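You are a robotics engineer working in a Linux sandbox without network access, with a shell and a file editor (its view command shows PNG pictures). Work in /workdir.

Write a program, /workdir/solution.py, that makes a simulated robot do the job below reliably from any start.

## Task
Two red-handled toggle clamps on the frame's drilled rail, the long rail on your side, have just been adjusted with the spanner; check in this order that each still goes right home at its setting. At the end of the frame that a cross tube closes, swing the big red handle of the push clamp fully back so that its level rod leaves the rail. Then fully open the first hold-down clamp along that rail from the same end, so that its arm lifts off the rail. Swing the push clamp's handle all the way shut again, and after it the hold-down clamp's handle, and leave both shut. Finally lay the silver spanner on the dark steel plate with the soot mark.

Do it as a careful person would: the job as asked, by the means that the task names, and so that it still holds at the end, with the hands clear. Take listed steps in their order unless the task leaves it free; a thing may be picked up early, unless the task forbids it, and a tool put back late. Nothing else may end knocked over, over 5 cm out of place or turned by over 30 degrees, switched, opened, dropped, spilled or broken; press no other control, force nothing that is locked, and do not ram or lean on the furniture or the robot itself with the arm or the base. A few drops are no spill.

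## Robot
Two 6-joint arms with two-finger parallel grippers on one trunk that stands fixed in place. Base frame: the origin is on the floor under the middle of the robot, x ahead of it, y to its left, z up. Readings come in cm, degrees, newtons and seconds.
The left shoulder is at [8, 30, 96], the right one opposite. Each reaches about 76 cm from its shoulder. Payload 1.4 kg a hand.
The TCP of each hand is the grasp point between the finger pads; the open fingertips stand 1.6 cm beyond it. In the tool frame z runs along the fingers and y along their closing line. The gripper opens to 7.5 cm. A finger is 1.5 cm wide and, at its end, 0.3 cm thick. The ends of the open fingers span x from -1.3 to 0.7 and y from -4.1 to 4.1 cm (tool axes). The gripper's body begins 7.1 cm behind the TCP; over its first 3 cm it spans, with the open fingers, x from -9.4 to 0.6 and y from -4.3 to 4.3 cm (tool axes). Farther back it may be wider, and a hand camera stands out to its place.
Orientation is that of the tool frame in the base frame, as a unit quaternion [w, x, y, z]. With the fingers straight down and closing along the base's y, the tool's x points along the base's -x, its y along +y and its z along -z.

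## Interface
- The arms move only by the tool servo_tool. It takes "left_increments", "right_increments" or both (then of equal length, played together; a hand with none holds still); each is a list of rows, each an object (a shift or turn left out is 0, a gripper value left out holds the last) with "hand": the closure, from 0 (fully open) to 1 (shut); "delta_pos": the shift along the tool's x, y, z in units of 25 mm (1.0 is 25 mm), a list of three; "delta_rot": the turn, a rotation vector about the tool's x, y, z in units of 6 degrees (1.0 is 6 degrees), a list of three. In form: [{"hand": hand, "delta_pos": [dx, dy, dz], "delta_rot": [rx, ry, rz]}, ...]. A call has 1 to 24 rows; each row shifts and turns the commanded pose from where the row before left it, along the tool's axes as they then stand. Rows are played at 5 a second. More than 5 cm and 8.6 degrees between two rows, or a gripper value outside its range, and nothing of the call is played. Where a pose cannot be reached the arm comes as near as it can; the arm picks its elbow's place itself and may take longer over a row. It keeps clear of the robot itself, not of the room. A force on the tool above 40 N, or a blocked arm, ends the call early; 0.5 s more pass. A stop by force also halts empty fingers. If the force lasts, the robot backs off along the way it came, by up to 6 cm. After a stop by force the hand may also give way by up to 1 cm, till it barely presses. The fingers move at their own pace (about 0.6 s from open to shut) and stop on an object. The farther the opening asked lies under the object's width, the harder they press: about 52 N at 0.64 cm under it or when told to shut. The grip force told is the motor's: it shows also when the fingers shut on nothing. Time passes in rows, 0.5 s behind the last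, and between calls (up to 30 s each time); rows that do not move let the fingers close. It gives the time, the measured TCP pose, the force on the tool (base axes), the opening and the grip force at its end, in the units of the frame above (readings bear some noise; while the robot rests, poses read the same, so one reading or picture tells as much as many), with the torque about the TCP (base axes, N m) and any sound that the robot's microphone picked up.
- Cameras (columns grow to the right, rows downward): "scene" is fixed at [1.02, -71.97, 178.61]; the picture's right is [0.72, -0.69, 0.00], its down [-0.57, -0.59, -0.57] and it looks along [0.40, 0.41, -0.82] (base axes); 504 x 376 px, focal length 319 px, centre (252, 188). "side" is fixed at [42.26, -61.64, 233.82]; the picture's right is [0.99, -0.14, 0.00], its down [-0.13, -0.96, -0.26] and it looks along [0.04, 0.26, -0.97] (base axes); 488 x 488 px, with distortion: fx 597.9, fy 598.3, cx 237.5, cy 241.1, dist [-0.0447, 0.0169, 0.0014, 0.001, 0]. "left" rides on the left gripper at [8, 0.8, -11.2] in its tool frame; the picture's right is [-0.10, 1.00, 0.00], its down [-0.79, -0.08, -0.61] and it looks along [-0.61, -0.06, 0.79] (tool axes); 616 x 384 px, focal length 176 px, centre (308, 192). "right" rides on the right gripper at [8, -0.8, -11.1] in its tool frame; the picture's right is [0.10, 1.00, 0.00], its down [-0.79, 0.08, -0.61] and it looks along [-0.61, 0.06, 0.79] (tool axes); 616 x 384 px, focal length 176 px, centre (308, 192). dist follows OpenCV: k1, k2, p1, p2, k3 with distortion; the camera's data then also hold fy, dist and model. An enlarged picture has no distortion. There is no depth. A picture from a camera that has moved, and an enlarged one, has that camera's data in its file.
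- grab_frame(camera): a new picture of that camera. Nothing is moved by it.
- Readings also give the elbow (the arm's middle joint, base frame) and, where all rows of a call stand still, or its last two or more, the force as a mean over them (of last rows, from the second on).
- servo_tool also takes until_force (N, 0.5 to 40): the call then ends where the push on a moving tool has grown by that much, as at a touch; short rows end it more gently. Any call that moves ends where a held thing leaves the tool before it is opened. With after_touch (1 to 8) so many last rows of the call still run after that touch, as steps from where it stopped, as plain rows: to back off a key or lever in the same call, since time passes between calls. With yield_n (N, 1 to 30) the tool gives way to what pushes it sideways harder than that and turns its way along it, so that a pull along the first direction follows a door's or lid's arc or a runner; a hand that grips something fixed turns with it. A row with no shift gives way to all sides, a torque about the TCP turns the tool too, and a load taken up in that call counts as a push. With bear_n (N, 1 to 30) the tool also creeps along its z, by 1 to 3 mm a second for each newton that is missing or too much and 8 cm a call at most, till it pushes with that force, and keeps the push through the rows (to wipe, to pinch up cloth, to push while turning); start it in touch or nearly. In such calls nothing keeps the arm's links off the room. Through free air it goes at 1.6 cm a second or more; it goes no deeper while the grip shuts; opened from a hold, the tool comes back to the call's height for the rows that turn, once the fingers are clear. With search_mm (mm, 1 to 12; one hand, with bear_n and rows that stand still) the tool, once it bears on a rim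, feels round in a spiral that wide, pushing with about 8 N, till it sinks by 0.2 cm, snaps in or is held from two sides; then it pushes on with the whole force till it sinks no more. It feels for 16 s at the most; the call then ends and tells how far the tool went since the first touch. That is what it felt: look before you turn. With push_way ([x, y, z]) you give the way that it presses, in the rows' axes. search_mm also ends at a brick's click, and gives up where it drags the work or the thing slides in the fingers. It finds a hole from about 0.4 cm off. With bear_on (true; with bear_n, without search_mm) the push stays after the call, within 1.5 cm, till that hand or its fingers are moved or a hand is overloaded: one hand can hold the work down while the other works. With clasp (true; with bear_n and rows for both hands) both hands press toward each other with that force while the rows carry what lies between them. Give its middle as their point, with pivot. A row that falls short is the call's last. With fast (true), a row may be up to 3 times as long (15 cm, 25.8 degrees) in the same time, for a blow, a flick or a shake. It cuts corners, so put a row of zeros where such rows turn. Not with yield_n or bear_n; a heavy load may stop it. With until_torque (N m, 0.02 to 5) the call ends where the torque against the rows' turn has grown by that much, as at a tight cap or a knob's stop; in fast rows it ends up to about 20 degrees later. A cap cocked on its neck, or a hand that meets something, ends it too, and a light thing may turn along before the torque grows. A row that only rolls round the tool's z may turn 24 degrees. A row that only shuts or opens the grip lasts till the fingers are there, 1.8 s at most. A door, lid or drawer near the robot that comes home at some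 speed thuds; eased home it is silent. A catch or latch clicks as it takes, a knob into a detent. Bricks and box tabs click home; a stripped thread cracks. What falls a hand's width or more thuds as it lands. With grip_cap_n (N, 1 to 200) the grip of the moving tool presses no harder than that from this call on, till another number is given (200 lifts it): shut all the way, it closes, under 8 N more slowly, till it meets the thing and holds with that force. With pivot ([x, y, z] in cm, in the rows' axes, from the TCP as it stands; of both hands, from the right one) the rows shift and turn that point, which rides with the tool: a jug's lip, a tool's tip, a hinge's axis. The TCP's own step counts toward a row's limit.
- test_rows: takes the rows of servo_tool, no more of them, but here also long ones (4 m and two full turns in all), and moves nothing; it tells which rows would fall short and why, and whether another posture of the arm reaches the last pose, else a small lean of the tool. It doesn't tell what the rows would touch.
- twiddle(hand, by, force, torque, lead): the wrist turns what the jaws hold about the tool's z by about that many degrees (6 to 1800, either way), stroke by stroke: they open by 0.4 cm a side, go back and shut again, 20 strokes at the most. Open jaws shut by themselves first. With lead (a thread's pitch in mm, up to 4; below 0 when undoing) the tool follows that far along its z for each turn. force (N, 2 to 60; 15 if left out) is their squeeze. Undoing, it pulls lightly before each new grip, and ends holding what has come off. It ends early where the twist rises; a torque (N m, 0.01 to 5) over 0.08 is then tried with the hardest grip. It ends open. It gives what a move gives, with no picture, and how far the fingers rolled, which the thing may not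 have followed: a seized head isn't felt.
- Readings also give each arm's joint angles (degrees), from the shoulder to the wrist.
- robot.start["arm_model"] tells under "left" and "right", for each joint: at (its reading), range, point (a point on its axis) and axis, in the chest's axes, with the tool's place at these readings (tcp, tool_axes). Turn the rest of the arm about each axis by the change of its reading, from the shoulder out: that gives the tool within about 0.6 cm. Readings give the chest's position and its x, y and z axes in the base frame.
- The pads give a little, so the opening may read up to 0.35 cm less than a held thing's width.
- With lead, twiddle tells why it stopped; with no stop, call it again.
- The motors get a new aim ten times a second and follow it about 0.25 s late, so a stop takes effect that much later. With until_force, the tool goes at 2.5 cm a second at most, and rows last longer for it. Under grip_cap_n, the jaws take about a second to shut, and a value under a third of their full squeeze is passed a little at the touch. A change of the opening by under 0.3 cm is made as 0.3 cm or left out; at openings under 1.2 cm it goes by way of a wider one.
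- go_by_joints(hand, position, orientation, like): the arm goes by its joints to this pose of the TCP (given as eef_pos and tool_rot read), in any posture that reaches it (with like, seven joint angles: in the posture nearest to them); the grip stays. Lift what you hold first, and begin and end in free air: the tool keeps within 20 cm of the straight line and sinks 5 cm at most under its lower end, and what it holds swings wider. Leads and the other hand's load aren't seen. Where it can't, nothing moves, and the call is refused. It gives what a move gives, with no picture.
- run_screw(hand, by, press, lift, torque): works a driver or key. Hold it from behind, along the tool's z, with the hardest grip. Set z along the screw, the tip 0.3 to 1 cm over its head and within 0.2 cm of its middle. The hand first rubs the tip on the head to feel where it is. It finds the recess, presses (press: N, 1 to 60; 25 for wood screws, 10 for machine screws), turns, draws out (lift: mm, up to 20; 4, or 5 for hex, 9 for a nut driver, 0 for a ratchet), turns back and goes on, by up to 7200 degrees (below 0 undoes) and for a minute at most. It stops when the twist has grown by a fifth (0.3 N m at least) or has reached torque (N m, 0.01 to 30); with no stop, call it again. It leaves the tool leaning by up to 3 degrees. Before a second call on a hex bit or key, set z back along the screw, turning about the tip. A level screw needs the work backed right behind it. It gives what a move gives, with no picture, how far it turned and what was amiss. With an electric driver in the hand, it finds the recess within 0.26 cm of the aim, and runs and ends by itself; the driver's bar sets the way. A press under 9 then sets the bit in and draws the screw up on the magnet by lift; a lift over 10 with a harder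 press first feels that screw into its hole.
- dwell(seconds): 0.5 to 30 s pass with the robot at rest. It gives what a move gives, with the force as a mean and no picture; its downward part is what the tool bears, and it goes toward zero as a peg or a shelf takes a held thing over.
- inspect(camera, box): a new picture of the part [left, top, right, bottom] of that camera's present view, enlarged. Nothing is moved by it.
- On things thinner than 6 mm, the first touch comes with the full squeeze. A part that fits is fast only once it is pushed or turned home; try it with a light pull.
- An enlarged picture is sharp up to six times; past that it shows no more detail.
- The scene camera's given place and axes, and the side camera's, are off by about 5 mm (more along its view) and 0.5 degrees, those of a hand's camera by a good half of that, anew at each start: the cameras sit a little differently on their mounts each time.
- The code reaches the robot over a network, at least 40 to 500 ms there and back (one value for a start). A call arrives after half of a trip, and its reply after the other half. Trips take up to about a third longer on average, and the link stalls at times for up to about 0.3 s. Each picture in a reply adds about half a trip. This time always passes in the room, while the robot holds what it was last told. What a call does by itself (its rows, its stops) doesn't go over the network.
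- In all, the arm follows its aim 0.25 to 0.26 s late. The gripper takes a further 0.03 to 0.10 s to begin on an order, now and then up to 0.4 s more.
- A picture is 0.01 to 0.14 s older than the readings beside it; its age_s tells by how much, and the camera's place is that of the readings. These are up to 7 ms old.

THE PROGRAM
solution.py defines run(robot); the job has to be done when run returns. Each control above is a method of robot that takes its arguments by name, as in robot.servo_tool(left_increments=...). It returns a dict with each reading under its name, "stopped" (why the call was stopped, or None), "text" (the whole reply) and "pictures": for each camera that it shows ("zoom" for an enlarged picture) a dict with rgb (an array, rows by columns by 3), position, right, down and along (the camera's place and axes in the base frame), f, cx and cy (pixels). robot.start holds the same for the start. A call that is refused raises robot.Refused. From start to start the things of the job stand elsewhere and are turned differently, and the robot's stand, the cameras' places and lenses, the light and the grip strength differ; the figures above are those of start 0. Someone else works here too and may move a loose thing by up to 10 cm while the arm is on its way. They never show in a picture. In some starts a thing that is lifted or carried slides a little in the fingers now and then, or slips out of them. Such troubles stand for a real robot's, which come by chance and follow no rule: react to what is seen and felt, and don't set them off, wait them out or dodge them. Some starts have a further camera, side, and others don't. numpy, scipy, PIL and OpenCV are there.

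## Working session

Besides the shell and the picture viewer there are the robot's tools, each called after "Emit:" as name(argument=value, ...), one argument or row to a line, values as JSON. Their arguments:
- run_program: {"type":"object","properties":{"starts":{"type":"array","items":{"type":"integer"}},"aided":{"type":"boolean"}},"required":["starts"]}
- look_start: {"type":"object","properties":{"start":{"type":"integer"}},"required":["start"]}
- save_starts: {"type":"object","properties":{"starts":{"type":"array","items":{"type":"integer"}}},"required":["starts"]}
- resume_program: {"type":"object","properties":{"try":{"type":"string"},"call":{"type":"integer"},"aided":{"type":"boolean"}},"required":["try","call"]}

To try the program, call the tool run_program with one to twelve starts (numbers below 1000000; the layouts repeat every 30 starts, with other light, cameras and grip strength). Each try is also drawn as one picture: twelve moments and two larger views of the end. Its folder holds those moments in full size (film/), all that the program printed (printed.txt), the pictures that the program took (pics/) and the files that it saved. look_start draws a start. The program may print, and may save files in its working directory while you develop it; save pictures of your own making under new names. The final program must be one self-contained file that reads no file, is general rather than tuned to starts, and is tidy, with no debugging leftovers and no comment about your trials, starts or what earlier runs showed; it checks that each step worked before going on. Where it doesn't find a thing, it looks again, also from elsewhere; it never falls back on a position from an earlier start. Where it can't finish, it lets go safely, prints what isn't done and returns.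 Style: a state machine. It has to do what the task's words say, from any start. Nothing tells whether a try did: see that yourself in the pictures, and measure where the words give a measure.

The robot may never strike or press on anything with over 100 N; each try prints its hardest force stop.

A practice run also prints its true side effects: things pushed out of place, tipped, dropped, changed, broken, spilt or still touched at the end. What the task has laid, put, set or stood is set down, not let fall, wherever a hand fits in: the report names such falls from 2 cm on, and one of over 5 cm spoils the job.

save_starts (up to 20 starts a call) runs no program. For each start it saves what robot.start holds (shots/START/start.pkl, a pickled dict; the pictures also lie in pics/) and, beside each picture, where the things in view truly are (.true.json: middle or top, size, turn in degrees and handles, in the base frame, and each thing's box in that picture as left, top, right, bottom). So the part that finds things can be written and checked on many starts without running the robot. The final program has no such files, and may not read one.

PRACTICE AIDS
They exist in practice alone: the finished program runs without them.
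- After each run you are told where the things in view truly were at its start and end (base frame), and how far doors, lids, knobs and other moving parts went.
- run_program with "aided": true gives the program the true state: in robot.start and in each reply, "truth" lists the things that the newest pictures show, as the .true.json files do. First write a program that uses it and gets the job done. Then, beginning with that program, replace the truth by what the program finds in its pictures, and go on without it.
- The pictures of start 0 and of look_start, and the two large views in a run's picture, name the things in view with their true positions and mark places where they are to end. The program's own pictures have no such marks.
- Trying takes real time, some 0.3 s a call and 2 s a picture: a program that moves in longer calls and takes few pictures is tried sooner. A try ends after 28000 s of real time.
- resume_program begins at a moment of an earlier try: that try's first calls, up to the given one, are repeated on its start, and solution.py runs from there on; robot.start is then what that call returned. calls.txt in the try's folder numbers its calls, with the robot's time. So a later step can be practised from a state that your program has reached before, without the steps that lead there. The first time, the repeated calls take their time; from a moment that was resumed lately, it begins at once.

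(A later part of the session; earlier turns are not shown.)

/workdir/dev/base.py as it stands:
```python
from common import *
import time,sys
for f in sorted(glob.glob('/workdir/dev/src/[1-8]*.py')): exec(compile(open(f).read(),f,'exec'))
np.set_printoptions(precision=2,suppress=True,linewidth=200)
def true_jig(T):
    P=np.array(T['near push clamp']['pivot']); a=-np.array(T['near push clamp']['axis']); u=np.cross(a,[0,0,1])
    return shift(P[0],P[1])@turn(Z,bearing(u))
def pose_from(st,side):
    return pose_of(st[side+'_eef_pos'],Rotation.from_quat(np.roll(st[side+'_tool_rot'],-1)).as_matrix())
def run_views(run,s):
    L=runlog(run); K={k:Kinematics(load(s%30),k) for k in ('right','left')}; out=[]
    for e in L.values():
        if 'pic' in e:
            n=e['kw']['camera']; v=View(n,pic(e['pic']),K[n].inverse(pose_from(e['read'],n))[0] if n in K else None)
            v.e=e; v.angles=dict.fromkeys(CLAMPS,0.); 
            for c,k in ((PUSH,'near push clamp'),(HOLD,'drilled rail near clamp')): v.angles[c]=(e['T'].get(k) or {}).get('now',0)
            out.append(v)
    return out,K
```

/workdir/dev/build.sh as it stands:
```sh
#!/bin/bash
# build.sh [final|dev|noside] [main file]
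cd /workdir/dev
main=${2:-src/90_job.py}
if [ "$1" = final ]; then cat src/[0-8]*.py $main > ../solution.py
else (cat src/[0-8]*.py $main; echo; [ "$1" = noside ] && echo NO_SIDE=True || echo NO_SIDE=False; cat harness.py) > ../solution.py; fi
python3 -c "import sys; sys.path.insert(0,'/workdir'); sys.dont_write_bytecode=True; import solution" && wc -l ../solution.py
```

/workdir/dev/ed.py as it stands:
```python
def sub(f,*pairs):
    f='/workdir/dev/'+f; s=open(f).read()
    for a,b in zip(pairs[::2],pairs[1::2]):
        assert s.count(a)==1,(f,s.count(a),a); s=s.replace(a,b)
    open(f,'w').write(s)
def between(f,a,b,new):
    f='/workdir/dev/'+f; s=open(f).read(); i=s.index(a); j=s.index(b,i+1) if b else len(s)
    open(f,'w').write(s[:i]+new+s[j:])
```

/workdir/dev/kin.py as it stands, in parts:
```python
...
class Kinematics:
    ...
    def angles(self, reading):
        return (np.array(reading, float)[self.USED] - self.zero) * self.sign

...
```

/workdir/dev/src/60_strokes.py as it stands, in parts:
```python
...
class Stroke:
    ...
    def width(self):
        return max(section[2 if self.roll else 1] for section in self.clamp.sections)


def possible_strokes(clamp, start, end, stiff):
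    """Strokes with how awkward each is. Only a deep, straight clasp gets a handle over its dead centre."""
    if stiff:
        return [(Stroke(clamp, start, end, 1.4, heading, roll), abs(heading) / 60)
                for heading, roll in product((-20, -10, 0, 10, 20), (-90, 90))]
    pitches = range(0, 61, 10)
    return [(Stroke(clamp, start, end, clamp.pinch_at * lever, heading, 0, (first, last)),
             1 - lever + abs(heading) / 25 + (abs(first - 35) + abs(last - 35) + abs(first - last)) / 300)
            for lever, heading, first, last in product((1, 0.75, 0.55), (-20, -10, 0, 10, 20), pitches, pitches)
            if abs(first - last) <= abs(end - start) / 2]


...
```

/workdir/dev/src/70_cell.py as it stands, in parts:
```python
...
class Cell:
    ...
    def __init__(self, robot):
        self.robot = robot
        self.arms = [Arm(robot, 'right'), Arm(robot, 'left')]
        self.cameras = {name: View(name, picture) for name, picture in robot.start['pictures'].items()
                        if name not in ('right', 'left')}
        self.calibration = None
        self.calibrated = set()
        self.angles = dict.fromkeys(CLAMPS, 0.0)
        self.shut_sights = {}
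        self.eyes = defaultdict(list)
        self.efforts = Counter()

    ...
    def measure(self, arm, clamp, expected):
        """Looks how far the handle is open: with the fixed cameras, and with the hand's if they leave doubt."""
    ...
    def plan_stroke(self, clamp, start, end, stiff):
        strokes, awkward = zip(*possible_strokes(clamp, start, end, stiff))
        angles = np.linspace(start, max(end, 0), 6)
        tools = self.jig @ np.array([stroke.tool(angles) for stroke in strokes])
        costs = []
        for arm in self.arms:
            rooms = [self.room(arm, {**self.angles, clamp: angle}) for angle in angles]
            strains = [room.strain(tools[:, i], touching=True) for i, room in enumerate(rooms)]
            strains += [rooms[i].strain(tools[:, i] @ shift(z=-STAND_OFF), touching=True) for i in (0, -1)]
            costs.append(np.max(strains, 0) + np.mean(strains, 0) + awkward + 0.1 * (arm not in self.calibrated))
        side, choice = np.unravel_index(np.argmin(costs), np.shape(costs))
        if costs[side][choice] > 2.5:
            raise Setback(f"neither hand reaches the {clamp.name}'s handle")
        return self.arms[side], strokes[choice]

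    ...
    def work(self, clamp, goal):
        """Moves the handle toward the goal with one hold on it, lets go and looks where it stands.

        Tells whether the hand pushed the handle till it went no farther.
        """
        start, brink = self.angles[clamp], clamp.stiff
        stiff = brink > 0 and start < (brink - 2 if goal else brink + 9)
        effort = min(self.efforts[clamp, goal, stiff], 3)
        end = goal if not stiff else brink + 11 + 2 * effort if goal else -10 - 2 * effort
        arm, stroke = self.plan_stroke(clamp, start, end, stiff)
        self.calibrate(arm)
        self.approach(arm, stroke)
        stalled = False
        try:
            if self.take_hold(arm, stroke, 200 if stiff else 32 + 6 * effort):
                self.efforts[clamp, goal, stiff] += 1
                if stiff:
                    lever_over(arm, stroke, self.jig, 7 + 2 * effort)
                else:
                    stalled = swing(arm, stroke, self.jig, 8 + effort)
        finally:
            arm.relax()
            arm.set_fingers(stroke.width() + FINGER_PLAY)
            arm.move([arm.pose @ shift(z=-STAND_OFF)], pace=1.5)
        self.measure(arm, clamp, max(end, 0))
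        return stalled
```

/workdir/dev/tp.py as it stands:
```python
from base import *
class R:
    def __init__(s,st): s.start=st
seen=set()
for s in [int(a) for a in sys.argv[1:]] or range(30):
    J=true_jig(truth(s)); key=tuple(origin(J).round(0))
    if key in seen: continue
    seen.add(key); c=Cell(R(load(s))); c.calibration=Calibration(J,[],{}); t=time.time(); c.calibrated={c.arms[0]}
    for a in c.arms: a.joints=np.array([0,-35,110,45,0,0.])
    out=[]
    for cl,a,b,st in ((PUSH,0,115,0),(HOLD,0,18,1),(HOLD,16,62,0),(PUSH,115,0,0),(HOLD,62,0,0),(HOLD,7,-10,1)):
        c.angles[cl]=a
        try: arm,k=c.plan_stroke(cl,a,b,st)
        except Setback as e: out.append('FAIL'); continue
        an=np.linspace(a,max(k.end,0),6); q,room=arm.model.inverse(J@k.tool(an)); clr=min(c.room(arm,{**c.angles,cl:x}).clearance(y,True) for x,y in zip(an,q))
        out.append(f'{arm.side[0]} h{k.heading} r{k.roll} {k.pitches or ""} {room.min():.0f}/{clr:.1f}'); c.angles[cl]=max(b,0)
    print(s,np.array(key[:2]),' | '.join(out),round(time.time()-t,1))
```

```bash
cd /workdir; grep -v '^\s*$' runs/016_start26/printed.txt | cut -c1-200 | head -70; for s in 25 3 8; do echo "=== $s"; grep -v '^\s*$' runs/016_start$s/printed.txt | grep -v 'obs\|swing\|lever' | cut -c1-150; done
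```

```text
[26] t48 cal right [63.69  3.86 45.2 ] [ 0.1 -0.2 -0.   0.1  0.1  0.1  0.4 -0.   0.1  0.8  1.1 -0.3]
  [29] obs scene 1.0 .0 .0 .0 .0 .0 .0 [63.69  3.83 45.22]
  [30] obs scene .0 1.0 .0 .0 .0 .0 .0 [63.7   3.81 45.23]
  [31] obs side .9 .0 .0 .0 .0 .0 .0 [63.67  3.86 45.26]
  [32] obs side .0 1.0 .0 .0 .0 .0 .0 [63.66  3.91 45.24]
[32] t55 right push clamp 0.0 115 h 0 roll 0 (0, 0)
  [37] obs right .4 .5 .0 .0 .0 .0 .0 [63.7   3.86 45.27]
  [41] hold True 1.16 26.9 true -0.0
  swing 4/1.2 11/1.2 18/1.2 24/1.2 31/1.2 37/1.2 43/1.2 49/1.2 55/1.2 61/1.2 66/1.2 72/1.2 77/1.2 83/1.2 89/1.2 95/1.2 101/1.2 108/1.2 114/1.2 115/1.2 115/1.2
  [66] angle scene 115.2+-0.3 m 0.96 true 115.0
  [67] angle side 115.3+-0.4 m 0.93 true 115.0
[67] t106 right hold-down clamp 0.0 18 h 0 roll 90 None
  [72] obs right .0 .8 .0 .0 .0 .0 .2 [63.7   3.98 45.18]
  [76] hold True 0.78 60.0 true -0.0
  [79] stopped in row 4 (right hand): the arm was blocked (hand on something outside); the commanded pose is now the measured one []
  lever_over 0/0.8 8/0.8 13/0.8
  [85] angle scene 12.6+-0.6 m 0.99 true 12.7
  [86] angle side 12.7+-0.7 m 0.99 true 12.7
[86] t142 left hold-down clamp 12.6 62 h 0 roll 0 (40, 40)
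[111] t210 cal left [63.02  4.59 45.42] [-0.2  0.  -0.5 -0.3 -0.3 -0.1  0.1  0.3  0.5  3.5 -0.2  2.3]
  [116] obs left .0 .8 .9 .0 .0 .7 .0 [62.98  4.61 45.44]
  [120] hold True 1.75 29.5 true 12.6
  swing 13/1.8 13/1.8 14/1.8 22/1.8 35/1.8 48/1.8 55/1.8 62/1.8 62/1.8 62/1.8 62/1.8
  [136] angle scene 61.8+-0.4 m 0.98 true 62.0
  [137] angle side 61.8+-0.5 m 0.86 true 62.0
[137] t248 left push clamp 115.0 0 h -20 roll 0 (10, 20)
  [142] obs left .9 .8 .0 .0 .6 .0 .1 [62.9   4.63 45.48]
  [146] hold False 2.45 28.3 true 114.8
  [150] angle scene 114.8+-0.3 m 0.96 true 114.6
  [151] angle side 114.9+-0.4 m 0.93 true 114.6
[151] t270 left push clamp 114.8 0 h -20 roll 0 (20, 20)
  [156] obs left .9 .8 .0 .0 .5 .0 .0 [62.95  4.59 45.46]
  [159] hold False 2.4 28.7 true 114.7
  [163] angle scene 115.2+-0.3 m 0.96 true 115.0
  [164] angle side 115.2+-0.4 m 0.94 true 115.0
[164] t291 left push clamp 115.0 0 h -20 roll 0 (20, 20)
  [168] obs left .9 .8 .0 .0 .7 .0 .0 [62.98  4.55 45.45]
  [175] hold False 2.45 29.6 true 114.4
  [179] angle scene 114.8+-0.3 m 0.96 true 114.6
  [180] angle side 114.9+-0.4 m 0.93 true 114.6
[180] t312 left push clamp 114.8 0 h -20 roll 0 (10, 20)
  [184] obs left .9 .8 .0 .0 .6 .0 .1 [62.95  4.56 45.46]
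  [192] hold False 2.4 27.5 true 114.3
  [196] angle scene 114.5+-0.3 m 0.96 true 114.3
  [197] angle side 114.6+-0.4 m 0.93 true 114.3
[197] t334 left push clamp 114.5 0 h -20 roll 0 (10, 20)
  [201] obs left 1.0 .9 .0 .0 .6 .0 .1 [62.95  4.56 45.46]
  [207] hold False 2.41 28.7 true 114.0
  [211] angle scene 114.0+-0.3 m 0.96 true 113.8
  [212] angle side 114.1+-0.4 m 0.93 true 113.8
[212] t355 left push clamp 114.0 0 h -20 roll 0 (10, 20)
  [216] obs left 1.0 .8 .0 .0 .6 .0 .1 [62.95  4.56 45.46]
  [220] hold False 2.45 28.2 true 113.5
  [224] angle scene 113.6+-0.3 m 0.96 true 113.4
  [225] angle side 113.7+-0.4 m 0.93 true 113.4
[225] t375 left push clamp 113.6 0 h -20 roll 0 (10, 20)
  [229] obs left 1.0 .8 .0 .0 .6 .0 .0 [62.96  4.56 45.46]
  [234] hold False 2.38 29.6 true 113.3
  [238] angle scene 113.3+-0.3 m 0.96 true 113.0
  [239] angle side 113.4+-0.4 m 0.93 true 113.0
[239] t395 left push clamp 113.3 0 h -20 roll 0 (10, 20)
  [243] obs left 1.0 .8 .0 .0 .6 .0 .1 [62.96  4.56 45.45]
  [248] hold False 2.4 28.9 true 112.8
  [252] angle scene 112.8+-0.3 m 0.96 true 112.6
  [253] angle side 112.9+-0.4 m 0.92 true 112.6
[253] t415 left push clamp 112.8 0 h -20 roll 0 (10, 20)
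  [257] obs left 1.0 .8 .0 .0 .6 .0 .0 [62.96  4.56 45.45]
  [261] hold False 2.36 27.0 true 112.4
  [265] angle scene 112.5+-0.3 m 0.96 true 112.3
  [266] angle side 112.6+-0.4 m 0.92 true 112.3
=== 25
[25] t62 cal right [ 48.29 -22.39  -0.01] [ 0.2 -0.2 -0.1 -0.1  0.  -0.  -0.9 -0.1  0.5 -0.4 -3.7  1.3]
[29] t62 right push clamp 0.0 115 h 0 roll 0 (30, 30)
  [40] hold True 1.16 25.0 true -0.0
  [66] angle scene 115.2+-0.5 m 0.66 true 115.0
  [67] angle side 114.5+-1.2 m 0.96 true 115.0
[67] t108 right hold-down clamp 0.0 18 h 0 roll -90 None
  [75] hold True 0.8 56.1 true -0.0
  [85] angle scene 15.6+-1.3 m 0.89 true 15.6
  [86] angle side 15.6+-1.1 m 0.98 true 15.6
[86] t142 right hold-down clamp 15.6 62 h 0 roll 0 (30, 30)
  [93] hold True 1.76 28.0 true 15.6
  [108] angle scene 63.1+-1.3 m 0.68 true 62.0
  [109] angle side 61.9+-0.5 m 0.93 true 62.0
[109] t172 right push clamp 114.5 0 h 0 roll 0 (30, 30)
  [118] hold True 1.16 25.7 true 115.0
  [145] angle scene -0.0+-0.2 m 0.98 true -0.0
  [146] angle side -0.1+-0.5 m 0.97 true -0.0
[146] t222 right hold-down clamp 61.9 0 h 0 roll 0 (30, 30)
  [156] hold True 1.76 27.4 true 62.0
  [172] angle scene 6.7+-0.9 m 0.89 true 6.5
  [173] angle side 6.5+-1.3 m 0.97 true 6.5
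[173] t255 right hold-down clamp 6.6 -10 h 0 roll -90 None
  [183] hold True 0.78 56.4 true 6.2
  [193] angle scene 0.1+-0.8 m 0.87 true -0.0
  [194] angle side -0.4+-1.4 m 0.99 true -0.0
  [195] find plate scene 0.91 [ 39.9 -45.4] 36 ([39.2, -46.1, 76.2], 36.0, 0)
  [196] find plate side 0.89 [ 39.5 -45.6] 36 ([39.2, -46.1, 76.2], 36.0, 0)
  [199] find plate right 0.81 [ 39.3 -45.6] 39 ([39.2, -46.1, 76.2], 36.0, 0)
  [200] find spanner scene 0.58 [ 19.1 -42.3] 120 ([19.0, -42.7, 76.5], 122.0, 1)
  [201] find spanner side 0.60 [ 19.3 -42.3] 123 ([19.0, -42.7, 76.5], 122.0, 1)
  [204] find spanner right 0.52 [ 18.9 -42.9] 120 ([19.0, -42.7, 76.5], 122.0, 1)
[204] t311 transfer c1.17 lean 0.0 off 0.0 to [ 39.3 -45.6  76.4] -151.0
  [208] find spanner right 0.55 [ 19.2 -42.7] 120 ([19.0, -42.7, 76.5], 122.0, 1)
  [216] touch [ 0.1 -0.3 -0.2] [78.08, 77.7, 77.6, 77.56, 77.53] ([19.0, -42.7, 76.5], 122.0, 1)
[217] pick_up>CARRY [ 18.8 -43.3  75.8] w 1.68 ([18.5, -43.0, 76.5], 121.0, 1)
[219] carry>SET_DOWN [ 39.3 -45.7  79. ] w 1.68 ([38.6, -46.8, 79.7], -152.0, 2)
  [229] touch [-0.  -0.  -0.4] [78.36, 78.18, 78.15, 78.14, 78.12] ([38.5, -46.6, 76.8], -151.0, 2)
[232] set_down>SURVEY_BENCH [ 39.2 -45.7  81.7] w 4.48 ([38.5, -46.5, 76.8], -151.0, 1)
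  [235] find plate right 0.65 [ 39.3 -45.4] 39 ([39.2, -46.1, 76.2], 36.0, 0)
  [238] find spanner right 0.71 [ 38.7 -46. ] -153 ([38.5, -46.5, 76.8], -151.0, 1)
Both clamps were opened fully and are shut again; the spanner lies on the plate.
END calls 240 time 370.8 cpu 21
=== 3
[30] t75 cal right [ 55.22 -27.31   0.17] [-0.1 -0.1 -0.3  0.  -0.4 -0.2 -0.8  0.3 -0.6 -3.8 -2.1  4.3]
[34] t75 right push clamp 0.0 115 h 0 roll 0 (30, 30)
  [44] hold True 1.15 30.0 true -0.0
  [69] angle scene 116.6+-1.2 m 0.96 true 115.0
  [70] angle side 115.0+-0.7 m 0.97 true 115.0
[70] t124 right hold-down clamp 0.0 18 h 0 roll 90 None
  [78] hold True 0.78 50.0 true -0.0
  [88] angle scene 16.3+-1.2 m 0.96 true 17.0
  [89] angle side 16.5+-1.0 m 0.98 true 17.0
[89] t160 right hold-down clamp 16.4 62 h 0 roll 0 (20, 20)
  [100] hold True 1.78 31.0 true 17.0
  [115] angle scene 62.5+-0.8 m 0.74 true 62.0
  [116] angle side 60.9+-0.5 m 0.95 true 62.0
[116] t195 right push clamp 115.0 0 h 0 roll 0 (30, 30)
  [125] hold True 1.14 33.5 true 115.0
  [152] angle scene 0.0+-0.3 m 0.98 true -0.0
  [153] angle side -0.1+-0.7 m 0.97 true -0.0
[153] t249 right hold-down clamp 61.3 0 h 0 roll 0 (20, 20)
  [161] hold True 1.73 31.1 true 62.0
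  [172] stopped in row 2 (right hand): the arm was blocked (hand on something outside); the commanded pose is now the measured one []
  [173] stopped in row 6 (right hand): the arm was blocked (hand on something outside); the commanded pose is now the measured one []
  [177] angle scene 6.6+-1.0 m 0.91 true 6.9
  [178] angle side 6.6+-1.4 m 0.98 true 6.9
[178] t284 right hold-down clamp 6.6 -10 h 0 roll -90 None
  [187] hold True 0.79 49.4 true 6.4
  [197] angle scene -0.2+-0.8 m 0.88 true -0.0
  [198] angle side -0.1+-1.6 m 0.98 true -0.0
  [199] find plate scene 0.93 [ 60.  -52.1] -90 ([57.6, -52.6, 76.2], -91.0, 0)
  [200] find plate side 0.80 [ 59.8 -51.9] -90 ([57.6, -52.6, 76.2], -91.0, 0)
  [203] find plate right 0.83 [ 59.2 -52.3] 90 ([57.6, -52.6, 76.2], -91.0, 0)
  [204] find spanner scene 0.64 [ 32.2 -47.3] -66 ([29.8, -47.8, 76.3], -66.0, 0)
  [205] find spanner side 0.77 [ 32.2 -47.1] -66 ([29.8, -47.8, 76.3], -66.0, 0)
  [208] find spanner right 0.73 [ 31.2 -47.5] -66 ([29.8, -47.8, 76.3], -66.0, 0)
[208] t342 transfer c0.33 lean 30.0 off 0.0 to [ 59.2 -52.3  76.4] -70.0
  [212] find spanner right 0.49 [ 31.4 -47.4] -66 ([29.8, -47.8, 76.3], -66.0, 0)
  [220] touch [ 0.1 -0.1  0. ] [77.77, 77.35, 77.16, 77.15, 77.12] ([29.8, -47.8, 76.3], -66.0, 0)
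[221] pick_up>CARRY [ 31.6 -47.9  76. ] w 1.68 ([29.9, -48.1, 76.3], -66.0, 0)
[223] carry>SET_DOWN [ 58.2 -52.1  78.3] w 1.68 ([57.7, -52.8, 80.2], -69.0, 1)
  [233] touch [ 0.6 -0.2  0.3] [78.33, 77.88, 77.83, 77.84, 77.85] ([57.8, -52.7, 76.9], -69.0, 1)
[236] set_down>SURVEY_BENCH [ 58.9 -51.2  81.3] w 4.48 ([57.9, -52.7, 76.9], -69.0, 1)
  [239] find plate right 0.72 [ 59.2 -52.3] 90 ([57.6, -52.6, 76.2], -91.0, 0)
  [242] find spanner right 0.73 [ 59.8 -52.5] -69 ([57.9, -52.7, 76.9], -69.0, 1)
Both clamps were opened fully and are shut again; the spanner lies on the plate.
END calls 244 time 403.5 cpu 19
=== 8
[28] t67 cal right [ 58.13 -27.81  -0.26] [ 0.1 -0.1 -0.1 -0.7  0.1  0.  -1.7  0.4 -0.1  2.1 -3.6 -3.1]
[32] t67 right push clamp 0.0 115 h 0 roll 0 (30, 30)
  [43] hold True 1.15 33.2 true 0.0
  [70] angle scene 115.8+-0.8 m 0.98 true 115.0
  [71] angle side 115.2+-0.7 m 0.97 true 115.0
[71] t114 right hold-down clamp 0.0 18 h 0 roll -90 None
  [83] hold True 0.8 51.3 true -0.0
  [93] angle scene 15.1+-1.8 m 0.96 true 16.2
  [94] angle side 16.0+-0.9 m 0.98 true 16.2
[94] t150 right hold-down clamp 15.8 62 h 0 roll 0 (20, 20)
  [102] hold True 1.74 30.7 true 16.2
  [107] stopped in row 2 (right hand): the arm was blocked (hand on something outside); the commanded pose is now the measured one []
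  [108] stopped in row 5 (right hand): the arm was blocked (hand on something outside); the commanded pose is now the measured one []
  [118] angle scene 63.3+-1.0 m 0.75 true 61.9
  [119] angle side 61.5+-0.4 m 0.96 true 61.9
[119] t183 right push clamp 115.0 0 h 0 roll 0 (30, 30)
  [128] hold True 1.14 34.0 true 115.0
  [156] angle scene -0.0+-0.3 m 0.94 true -0.0
  [157] angle side 0.0+-0.7 m 0.98 true -0.0
[157] t234 right hold-down clamp 61.8 0 h 0 roll 0 (20, 20)
  [165] hold True 1.75 30.4 true 61.9
  [182] angle scene 6.1+-1.2 m 0.92 true 6.6
  [183] angle side 6.4+-1.2 m 0.98 true 6.6
[183] t267 right hold-down clamp 6.2 -10 h 0 roll -90 None
  [192] hold True 0.78 50.7 true 6.3
  [202] angle scene -0.3+-1.0 m 0.88 true -0.0
  [203] angle side -0.0+-1.3 m 0.98 true -0.0
  [204] find plate scene 0.65 [ 65.1 -44.2] 90 ([65.2, -44.1, 76.2], -91.0, 0)
  [205] find plate side 0.77 [ 64.9 -44.6] -90 ([65.2, -44.1, 76.2], -91.0, 0)
  [209] find plate right 0.87 [ 64.5 -44.6] 90 ([65.2, -44.1, 76.2], -91.0, 0)
  [210] find spanner scene 0.67 [ 48.3 -49.1] 117 ([48.7, -48.6, 76.5], 119.0, 1)
  [211] find spanner side 0.70 [ 48.3 -49.3] 120 ([48.7, -48.6, 76.5], 119.0, 1)
  [214] find spanner right 0.78 [ 48.1 -48.7] 120 ([48.7, -48.6, 76.5], 119.0, 1)
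[214] t323 transfer c0.42 lean 30.0 off 0.0 to [ 64.5 -44.6  76.4] 150.0
  [218] find spanner right 0.61 [ 47.8 -49.5] 120 ([48.7, -48.6, 76.5], 119.0, 1)
  [226] touch [ 0.3 -0.  -0. ] [79.07, 78.66, 78.2, 78.18, 78.15] ([48.7, -48.6, 76.5], 119.0, 1)
[227] pick_up>CARRY [ 48.3 -48.9  76. ] w 1.69 ([49.0, -48.5, 76.5], 120.0, 1)
[229] carry>SET_DOWN [ 64.3 -45.   79.1] w 1.69 ([64.8, -44.6, 79.5], 149.0, 0)
  [237] touch [ 0.5  0.1 -0. ] [79.14, 78.66, 78.68, 78.62, 78.61] ([65.5, -44.1, 76.9], 150.0, 1)
[240] set_down>SURVEY_BENCH [ 63.9 -44.3  81.7] w 4.49 ([65.4, -44.1, 76.7], 150.0, 2)
  [244] find plate right 0.78 [ 64.7 -44.2] 90 ([65.2, -44.1, 76.2], -91.0, 0)
  [247] find spanner right 0.82 [ 65.3 -44.4] 150 ([65.4, -44.1, 76.7], 150.0, 2)
Both clamps were opened fully and are shut again; the spanner lies on the plate.
END calls 250 time 385.3 cpu 19
```

```bash
cd /workdir/dev; python3 - <<'E'
from ed import *
sub('src/60_strokes.py',
"        return max(section[2 if self.roll else 1] for section in self.clamp.sections)\n",
'''        """The fingers' opening on the grip; it is wider where they pinch it askew."""
        _, width, height = np.max(self.clamp.sections, 0)
        return height if self.roll else width + 3.3 * np.tan(np.radians(abs(self.heading)))
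''',
"abs(heading) / 25 +","abs(heading) / 12 +")
sub('src/70_cell.py',
"            costs.append(np.max(strains, 0) + np.mean(strains, 0) + awkward + 0.1 * (arm not in self.calibrated))\n        side, choice = np.unravel_index(np.argmin(costs), np.shape(costs))\n        if costs[side][choice] > 2.5:\n",
"""            worst = np.max(strains, 0)
            misses = np.array([self.misses[arm, clamp, stroke.heading, stroke.roll] for stroke in strokes])
            cost = worst + np.mean(strains, 0) + awkward + 0.15 * misses + 0.4 * (arm not in self.calibrated)
            costs.append(np.where(worst < 1.3, cost, np.inf))
        side, choice = np.unravel_index(np.argmin(costs), np.shape(costs))
        if np.isinf(costs[side][choice]):
""",
"self.efforts = Counter()","self.efforts, self.misses = Counter(), Counter()",
"        self.measure(arm, clamp, max(end, 0))\n        return stalled","        self.measure(arm, clamp, max(end, 0))\n        self.misses[arm, clamp, stroke.heading, stroke.roll] += abs(self.angles[clamp] - start) < 3\n        return stalled")
E
python3 tp.py; ./build.sh dev
cat > sm.py <<'E'
import sys,glob,re
for d in sorted(glob.glob(f'/workdir/runs/{sys.argv[1]}_start*'),key=lambda d:int(d.split('start')[-1])):
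    t=[l.rstrip() for l in open(d+'/printed.txt') if l.strip()]; o=[]
    for l in t:
        if m:=re.search(r'\] t\d+ (\w)\w+ (\w)\S+ clamp (\S+) (\S+) h (\S+) roll (\S+)',l): o.append(f' {m[1]}{m[2].upper()}'+(f'h{m[5]}' if m[5]!='0' else ''))
        elif 'hold False' in l: o.append('!w'+l.split()[3])
        elif m:=re.search(r'angle (\w+) (\S+)\+-(\S+) m (\S+) true (\S+)',l):
            a=float(m[2]); tr=a if m[5]=='None' else float(m[5])
            if not o[-1].startswith('>') or m[5]=='None': o.append(f'>{tr:.0f}')
            if abs(a-tr)>2 or float(m[4])<.6 or m[1] in('left','right'): o.append(f'>({m[1]} {a:.0f}±{m[3]} m{m[4]})')
        elif m:=re.search(r'find (\w)\w+ (\w+) (\S+) \[\s*(\S+)\s+(\S+?)\s*\] \S+ ?(?:\(\[(\S+), (\S+),)?',l):
            e=((float(m[4])-float(m[6]))**2+(float(m[5])-float(m[7]))**2)**.5 if m[6] else 0
            o.append(f' {m[1].upper() if m[2]=="right" else m[1]}{m[3][1:]}'+(f'*{e:.0f}' if e>2.5 else ''))
        elif m:=re.search(r'transfer (\S+) lean (\d+)\S* off (\S+)',l): o.append(f' T[{m[1]} l{m[2]} o{m[3]}]')
        elif m:=re.search(r'(pick_up|carry|set_down)>(\w).* w (\S+)',l): o.append(f' {m[1][:4]}>{m[2]}'+(f'{m[3]}' if m[1]!='set_down' else ''))
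        elif m:=re.search(r'touch \[.* (\S+?) ?\] \[',l): o.append(f' z{m[1]}')
        elif 'blocked' in l: o.append('b')
        elif re.search(r'obs |swing|lever_over|hold True|\] t\d+ cal|^Both',l): pass
        elif l.startswith('END'): o.append(' '+l[4:])
        else: o.append('\n   '+l[:130]+'\n')
    print(d.split('start')[-1]+':'+''.join(o))
E
python3 sm.py 016
```

```text
0 [ 58. -33.] r h0 r0 (30, 30) 42/2.5 | r h0 r90  19/0.7 | r h0 r0 (20, 20) 36/2.4 | r h0 r0 (30, 30) 42/2.5 | r h0 r0 (20, 20) 36/2.4 | r h0 r90  24/0.7 1.6
1 [ 58. -28.] r h0 r0 (30, 30) 42/2.5 | r h0 r-90  27/0.7 | r h0 r0 (20, 20) 18/2.4 | r h0 r0 (30, 30) 42/2.5 | r h0 r0 (20, 20) 18/2.4 | r h0 r-90  27/0.7 1.6
3 [ 53. -28.] r h0 r0 (30, 30) 33/2.5 | r h0 r-90  27/0.7 | r h0 r0 (30, 30) 21/2.4 | r h0 r0 (30, 30) 33/2.5 | r h0 r0 (30, 30) 21/2.4 | r h0 r-90  27/0.7 1.8
4 [ 53. -33.] r h0 r0 (30, 30) 33/2.5 | r h0 r-90  27/0.7 | r h0 r0 (30, 30) 39/2.4 | r h0 r0 (30, 30) 33/2.5 | r h0 r0 (30, 30) 39/2.4 | r h0 r-90  27/0.7 1.8
5 [57.  4.] r h0 r0 (20, 20) 10/1.1 | r h0 r-90  27/0.7 | r h0 r0 (0, 0) 44/2.0 | r h0 r0 (20, 20) 10/1.1 | r h0 r0 (0, 0) 44/2.0 | r h0 r-90  27/0.7 1.8
7 [ 48. -28.] r h0 r0 (30, 30) 25/2.5 | r h0 r-90  27/0.7 | r h0 r0 (40, 40) 19/2.4 | r h0 r0 (30, 30) 25/2.5 | r h0 r0 (40, 40) 19/2.4 | r h0 r-90  27/0.7 2.0
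11 [ 48. -33.] r h0 r0 (30, 30) 25/2.5 | r h0 r-90  25/0.7 | r h0 r0 (40, 40) 38/2.4 | r h0 r0 (30, 30) 25/2.5 | r h0 r0 (40, 40) 38/2.4 | r h0 r-90  25/0.7 2.0
21 [64.  4.] r h0 r0 (0, 0) 15/0.5 | r h0 r90  25/0.7 | r h0 r0 (0, 0) 21/2.5 | r h0 r0 (0, 0) 15/0.5 | r h0 r0 (0, 0) 21/2.5 | r h0 r-90  27/0.7 1.4
25 [ 48. -23.] r h0 r0 (30, 30) 27/2.5 | r h0 r-90  27/0.7 | r h0 r0 (30, 30) 24/2.4 | r h0 r0 (30, 30) 27/2.5 | r h0 r0 (30, 30) 24/2.4 | r h0 r-90  27/0.7 2.1
1427 ../solution.py
3: rP>115 rH>17 rH>62 rP>-0 rHbb>7 rH>-0 p.93 p.80 P.83 s.64 s.77*3 S.73 T[c0.33 l30 o0.0] S.49 z0. pick>C1.68 carr>S1.68 z0.3 set_>S P.72 S.73 calls 244 time 403.5 cpu 19
8: rP>115 rH>16 rHbb>62 rP>-0 rH>7 rH>-0 p.65 p.77 P.87 s.67 s.70 S.78 T[c0.42 l30 o0.0] S.61 z-0. pick>C1.69 carr>S1.69 z-0. set_>S P.78 S.82 calls 250 time 385.3 cpu 19
25: rP>115 rH>16 rH>62 rP>-0 rH>6 rH>-0 p.91 p.89 P.81 s.58 s.60 S.52 T[c1.17 l0 o0.0] S.55 z-0.2 pick>C1.68 carr>S1.68 z-0.4 set_>S P.65 S.71 calls 240 time 370.8 cpu 21
26: rP>115 rHb>13 lH>62 lPh-20!w2.45>115 lPh-20!w2.4>115 lPh-20!w2.45>115 lPh-20!w2.4>114 lPh-20!w2.41>114 lPh-20!w2.45>113 lPh-20!w2.38>113 lPh-20!w2.4>113 lPh-20!w2.36>112
   Not done: shutting the push clamp; shutting the hold-down clamp; laying the spanner on the plate; taking the hands away
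 calls 271 time 450.9 cpu 15
```

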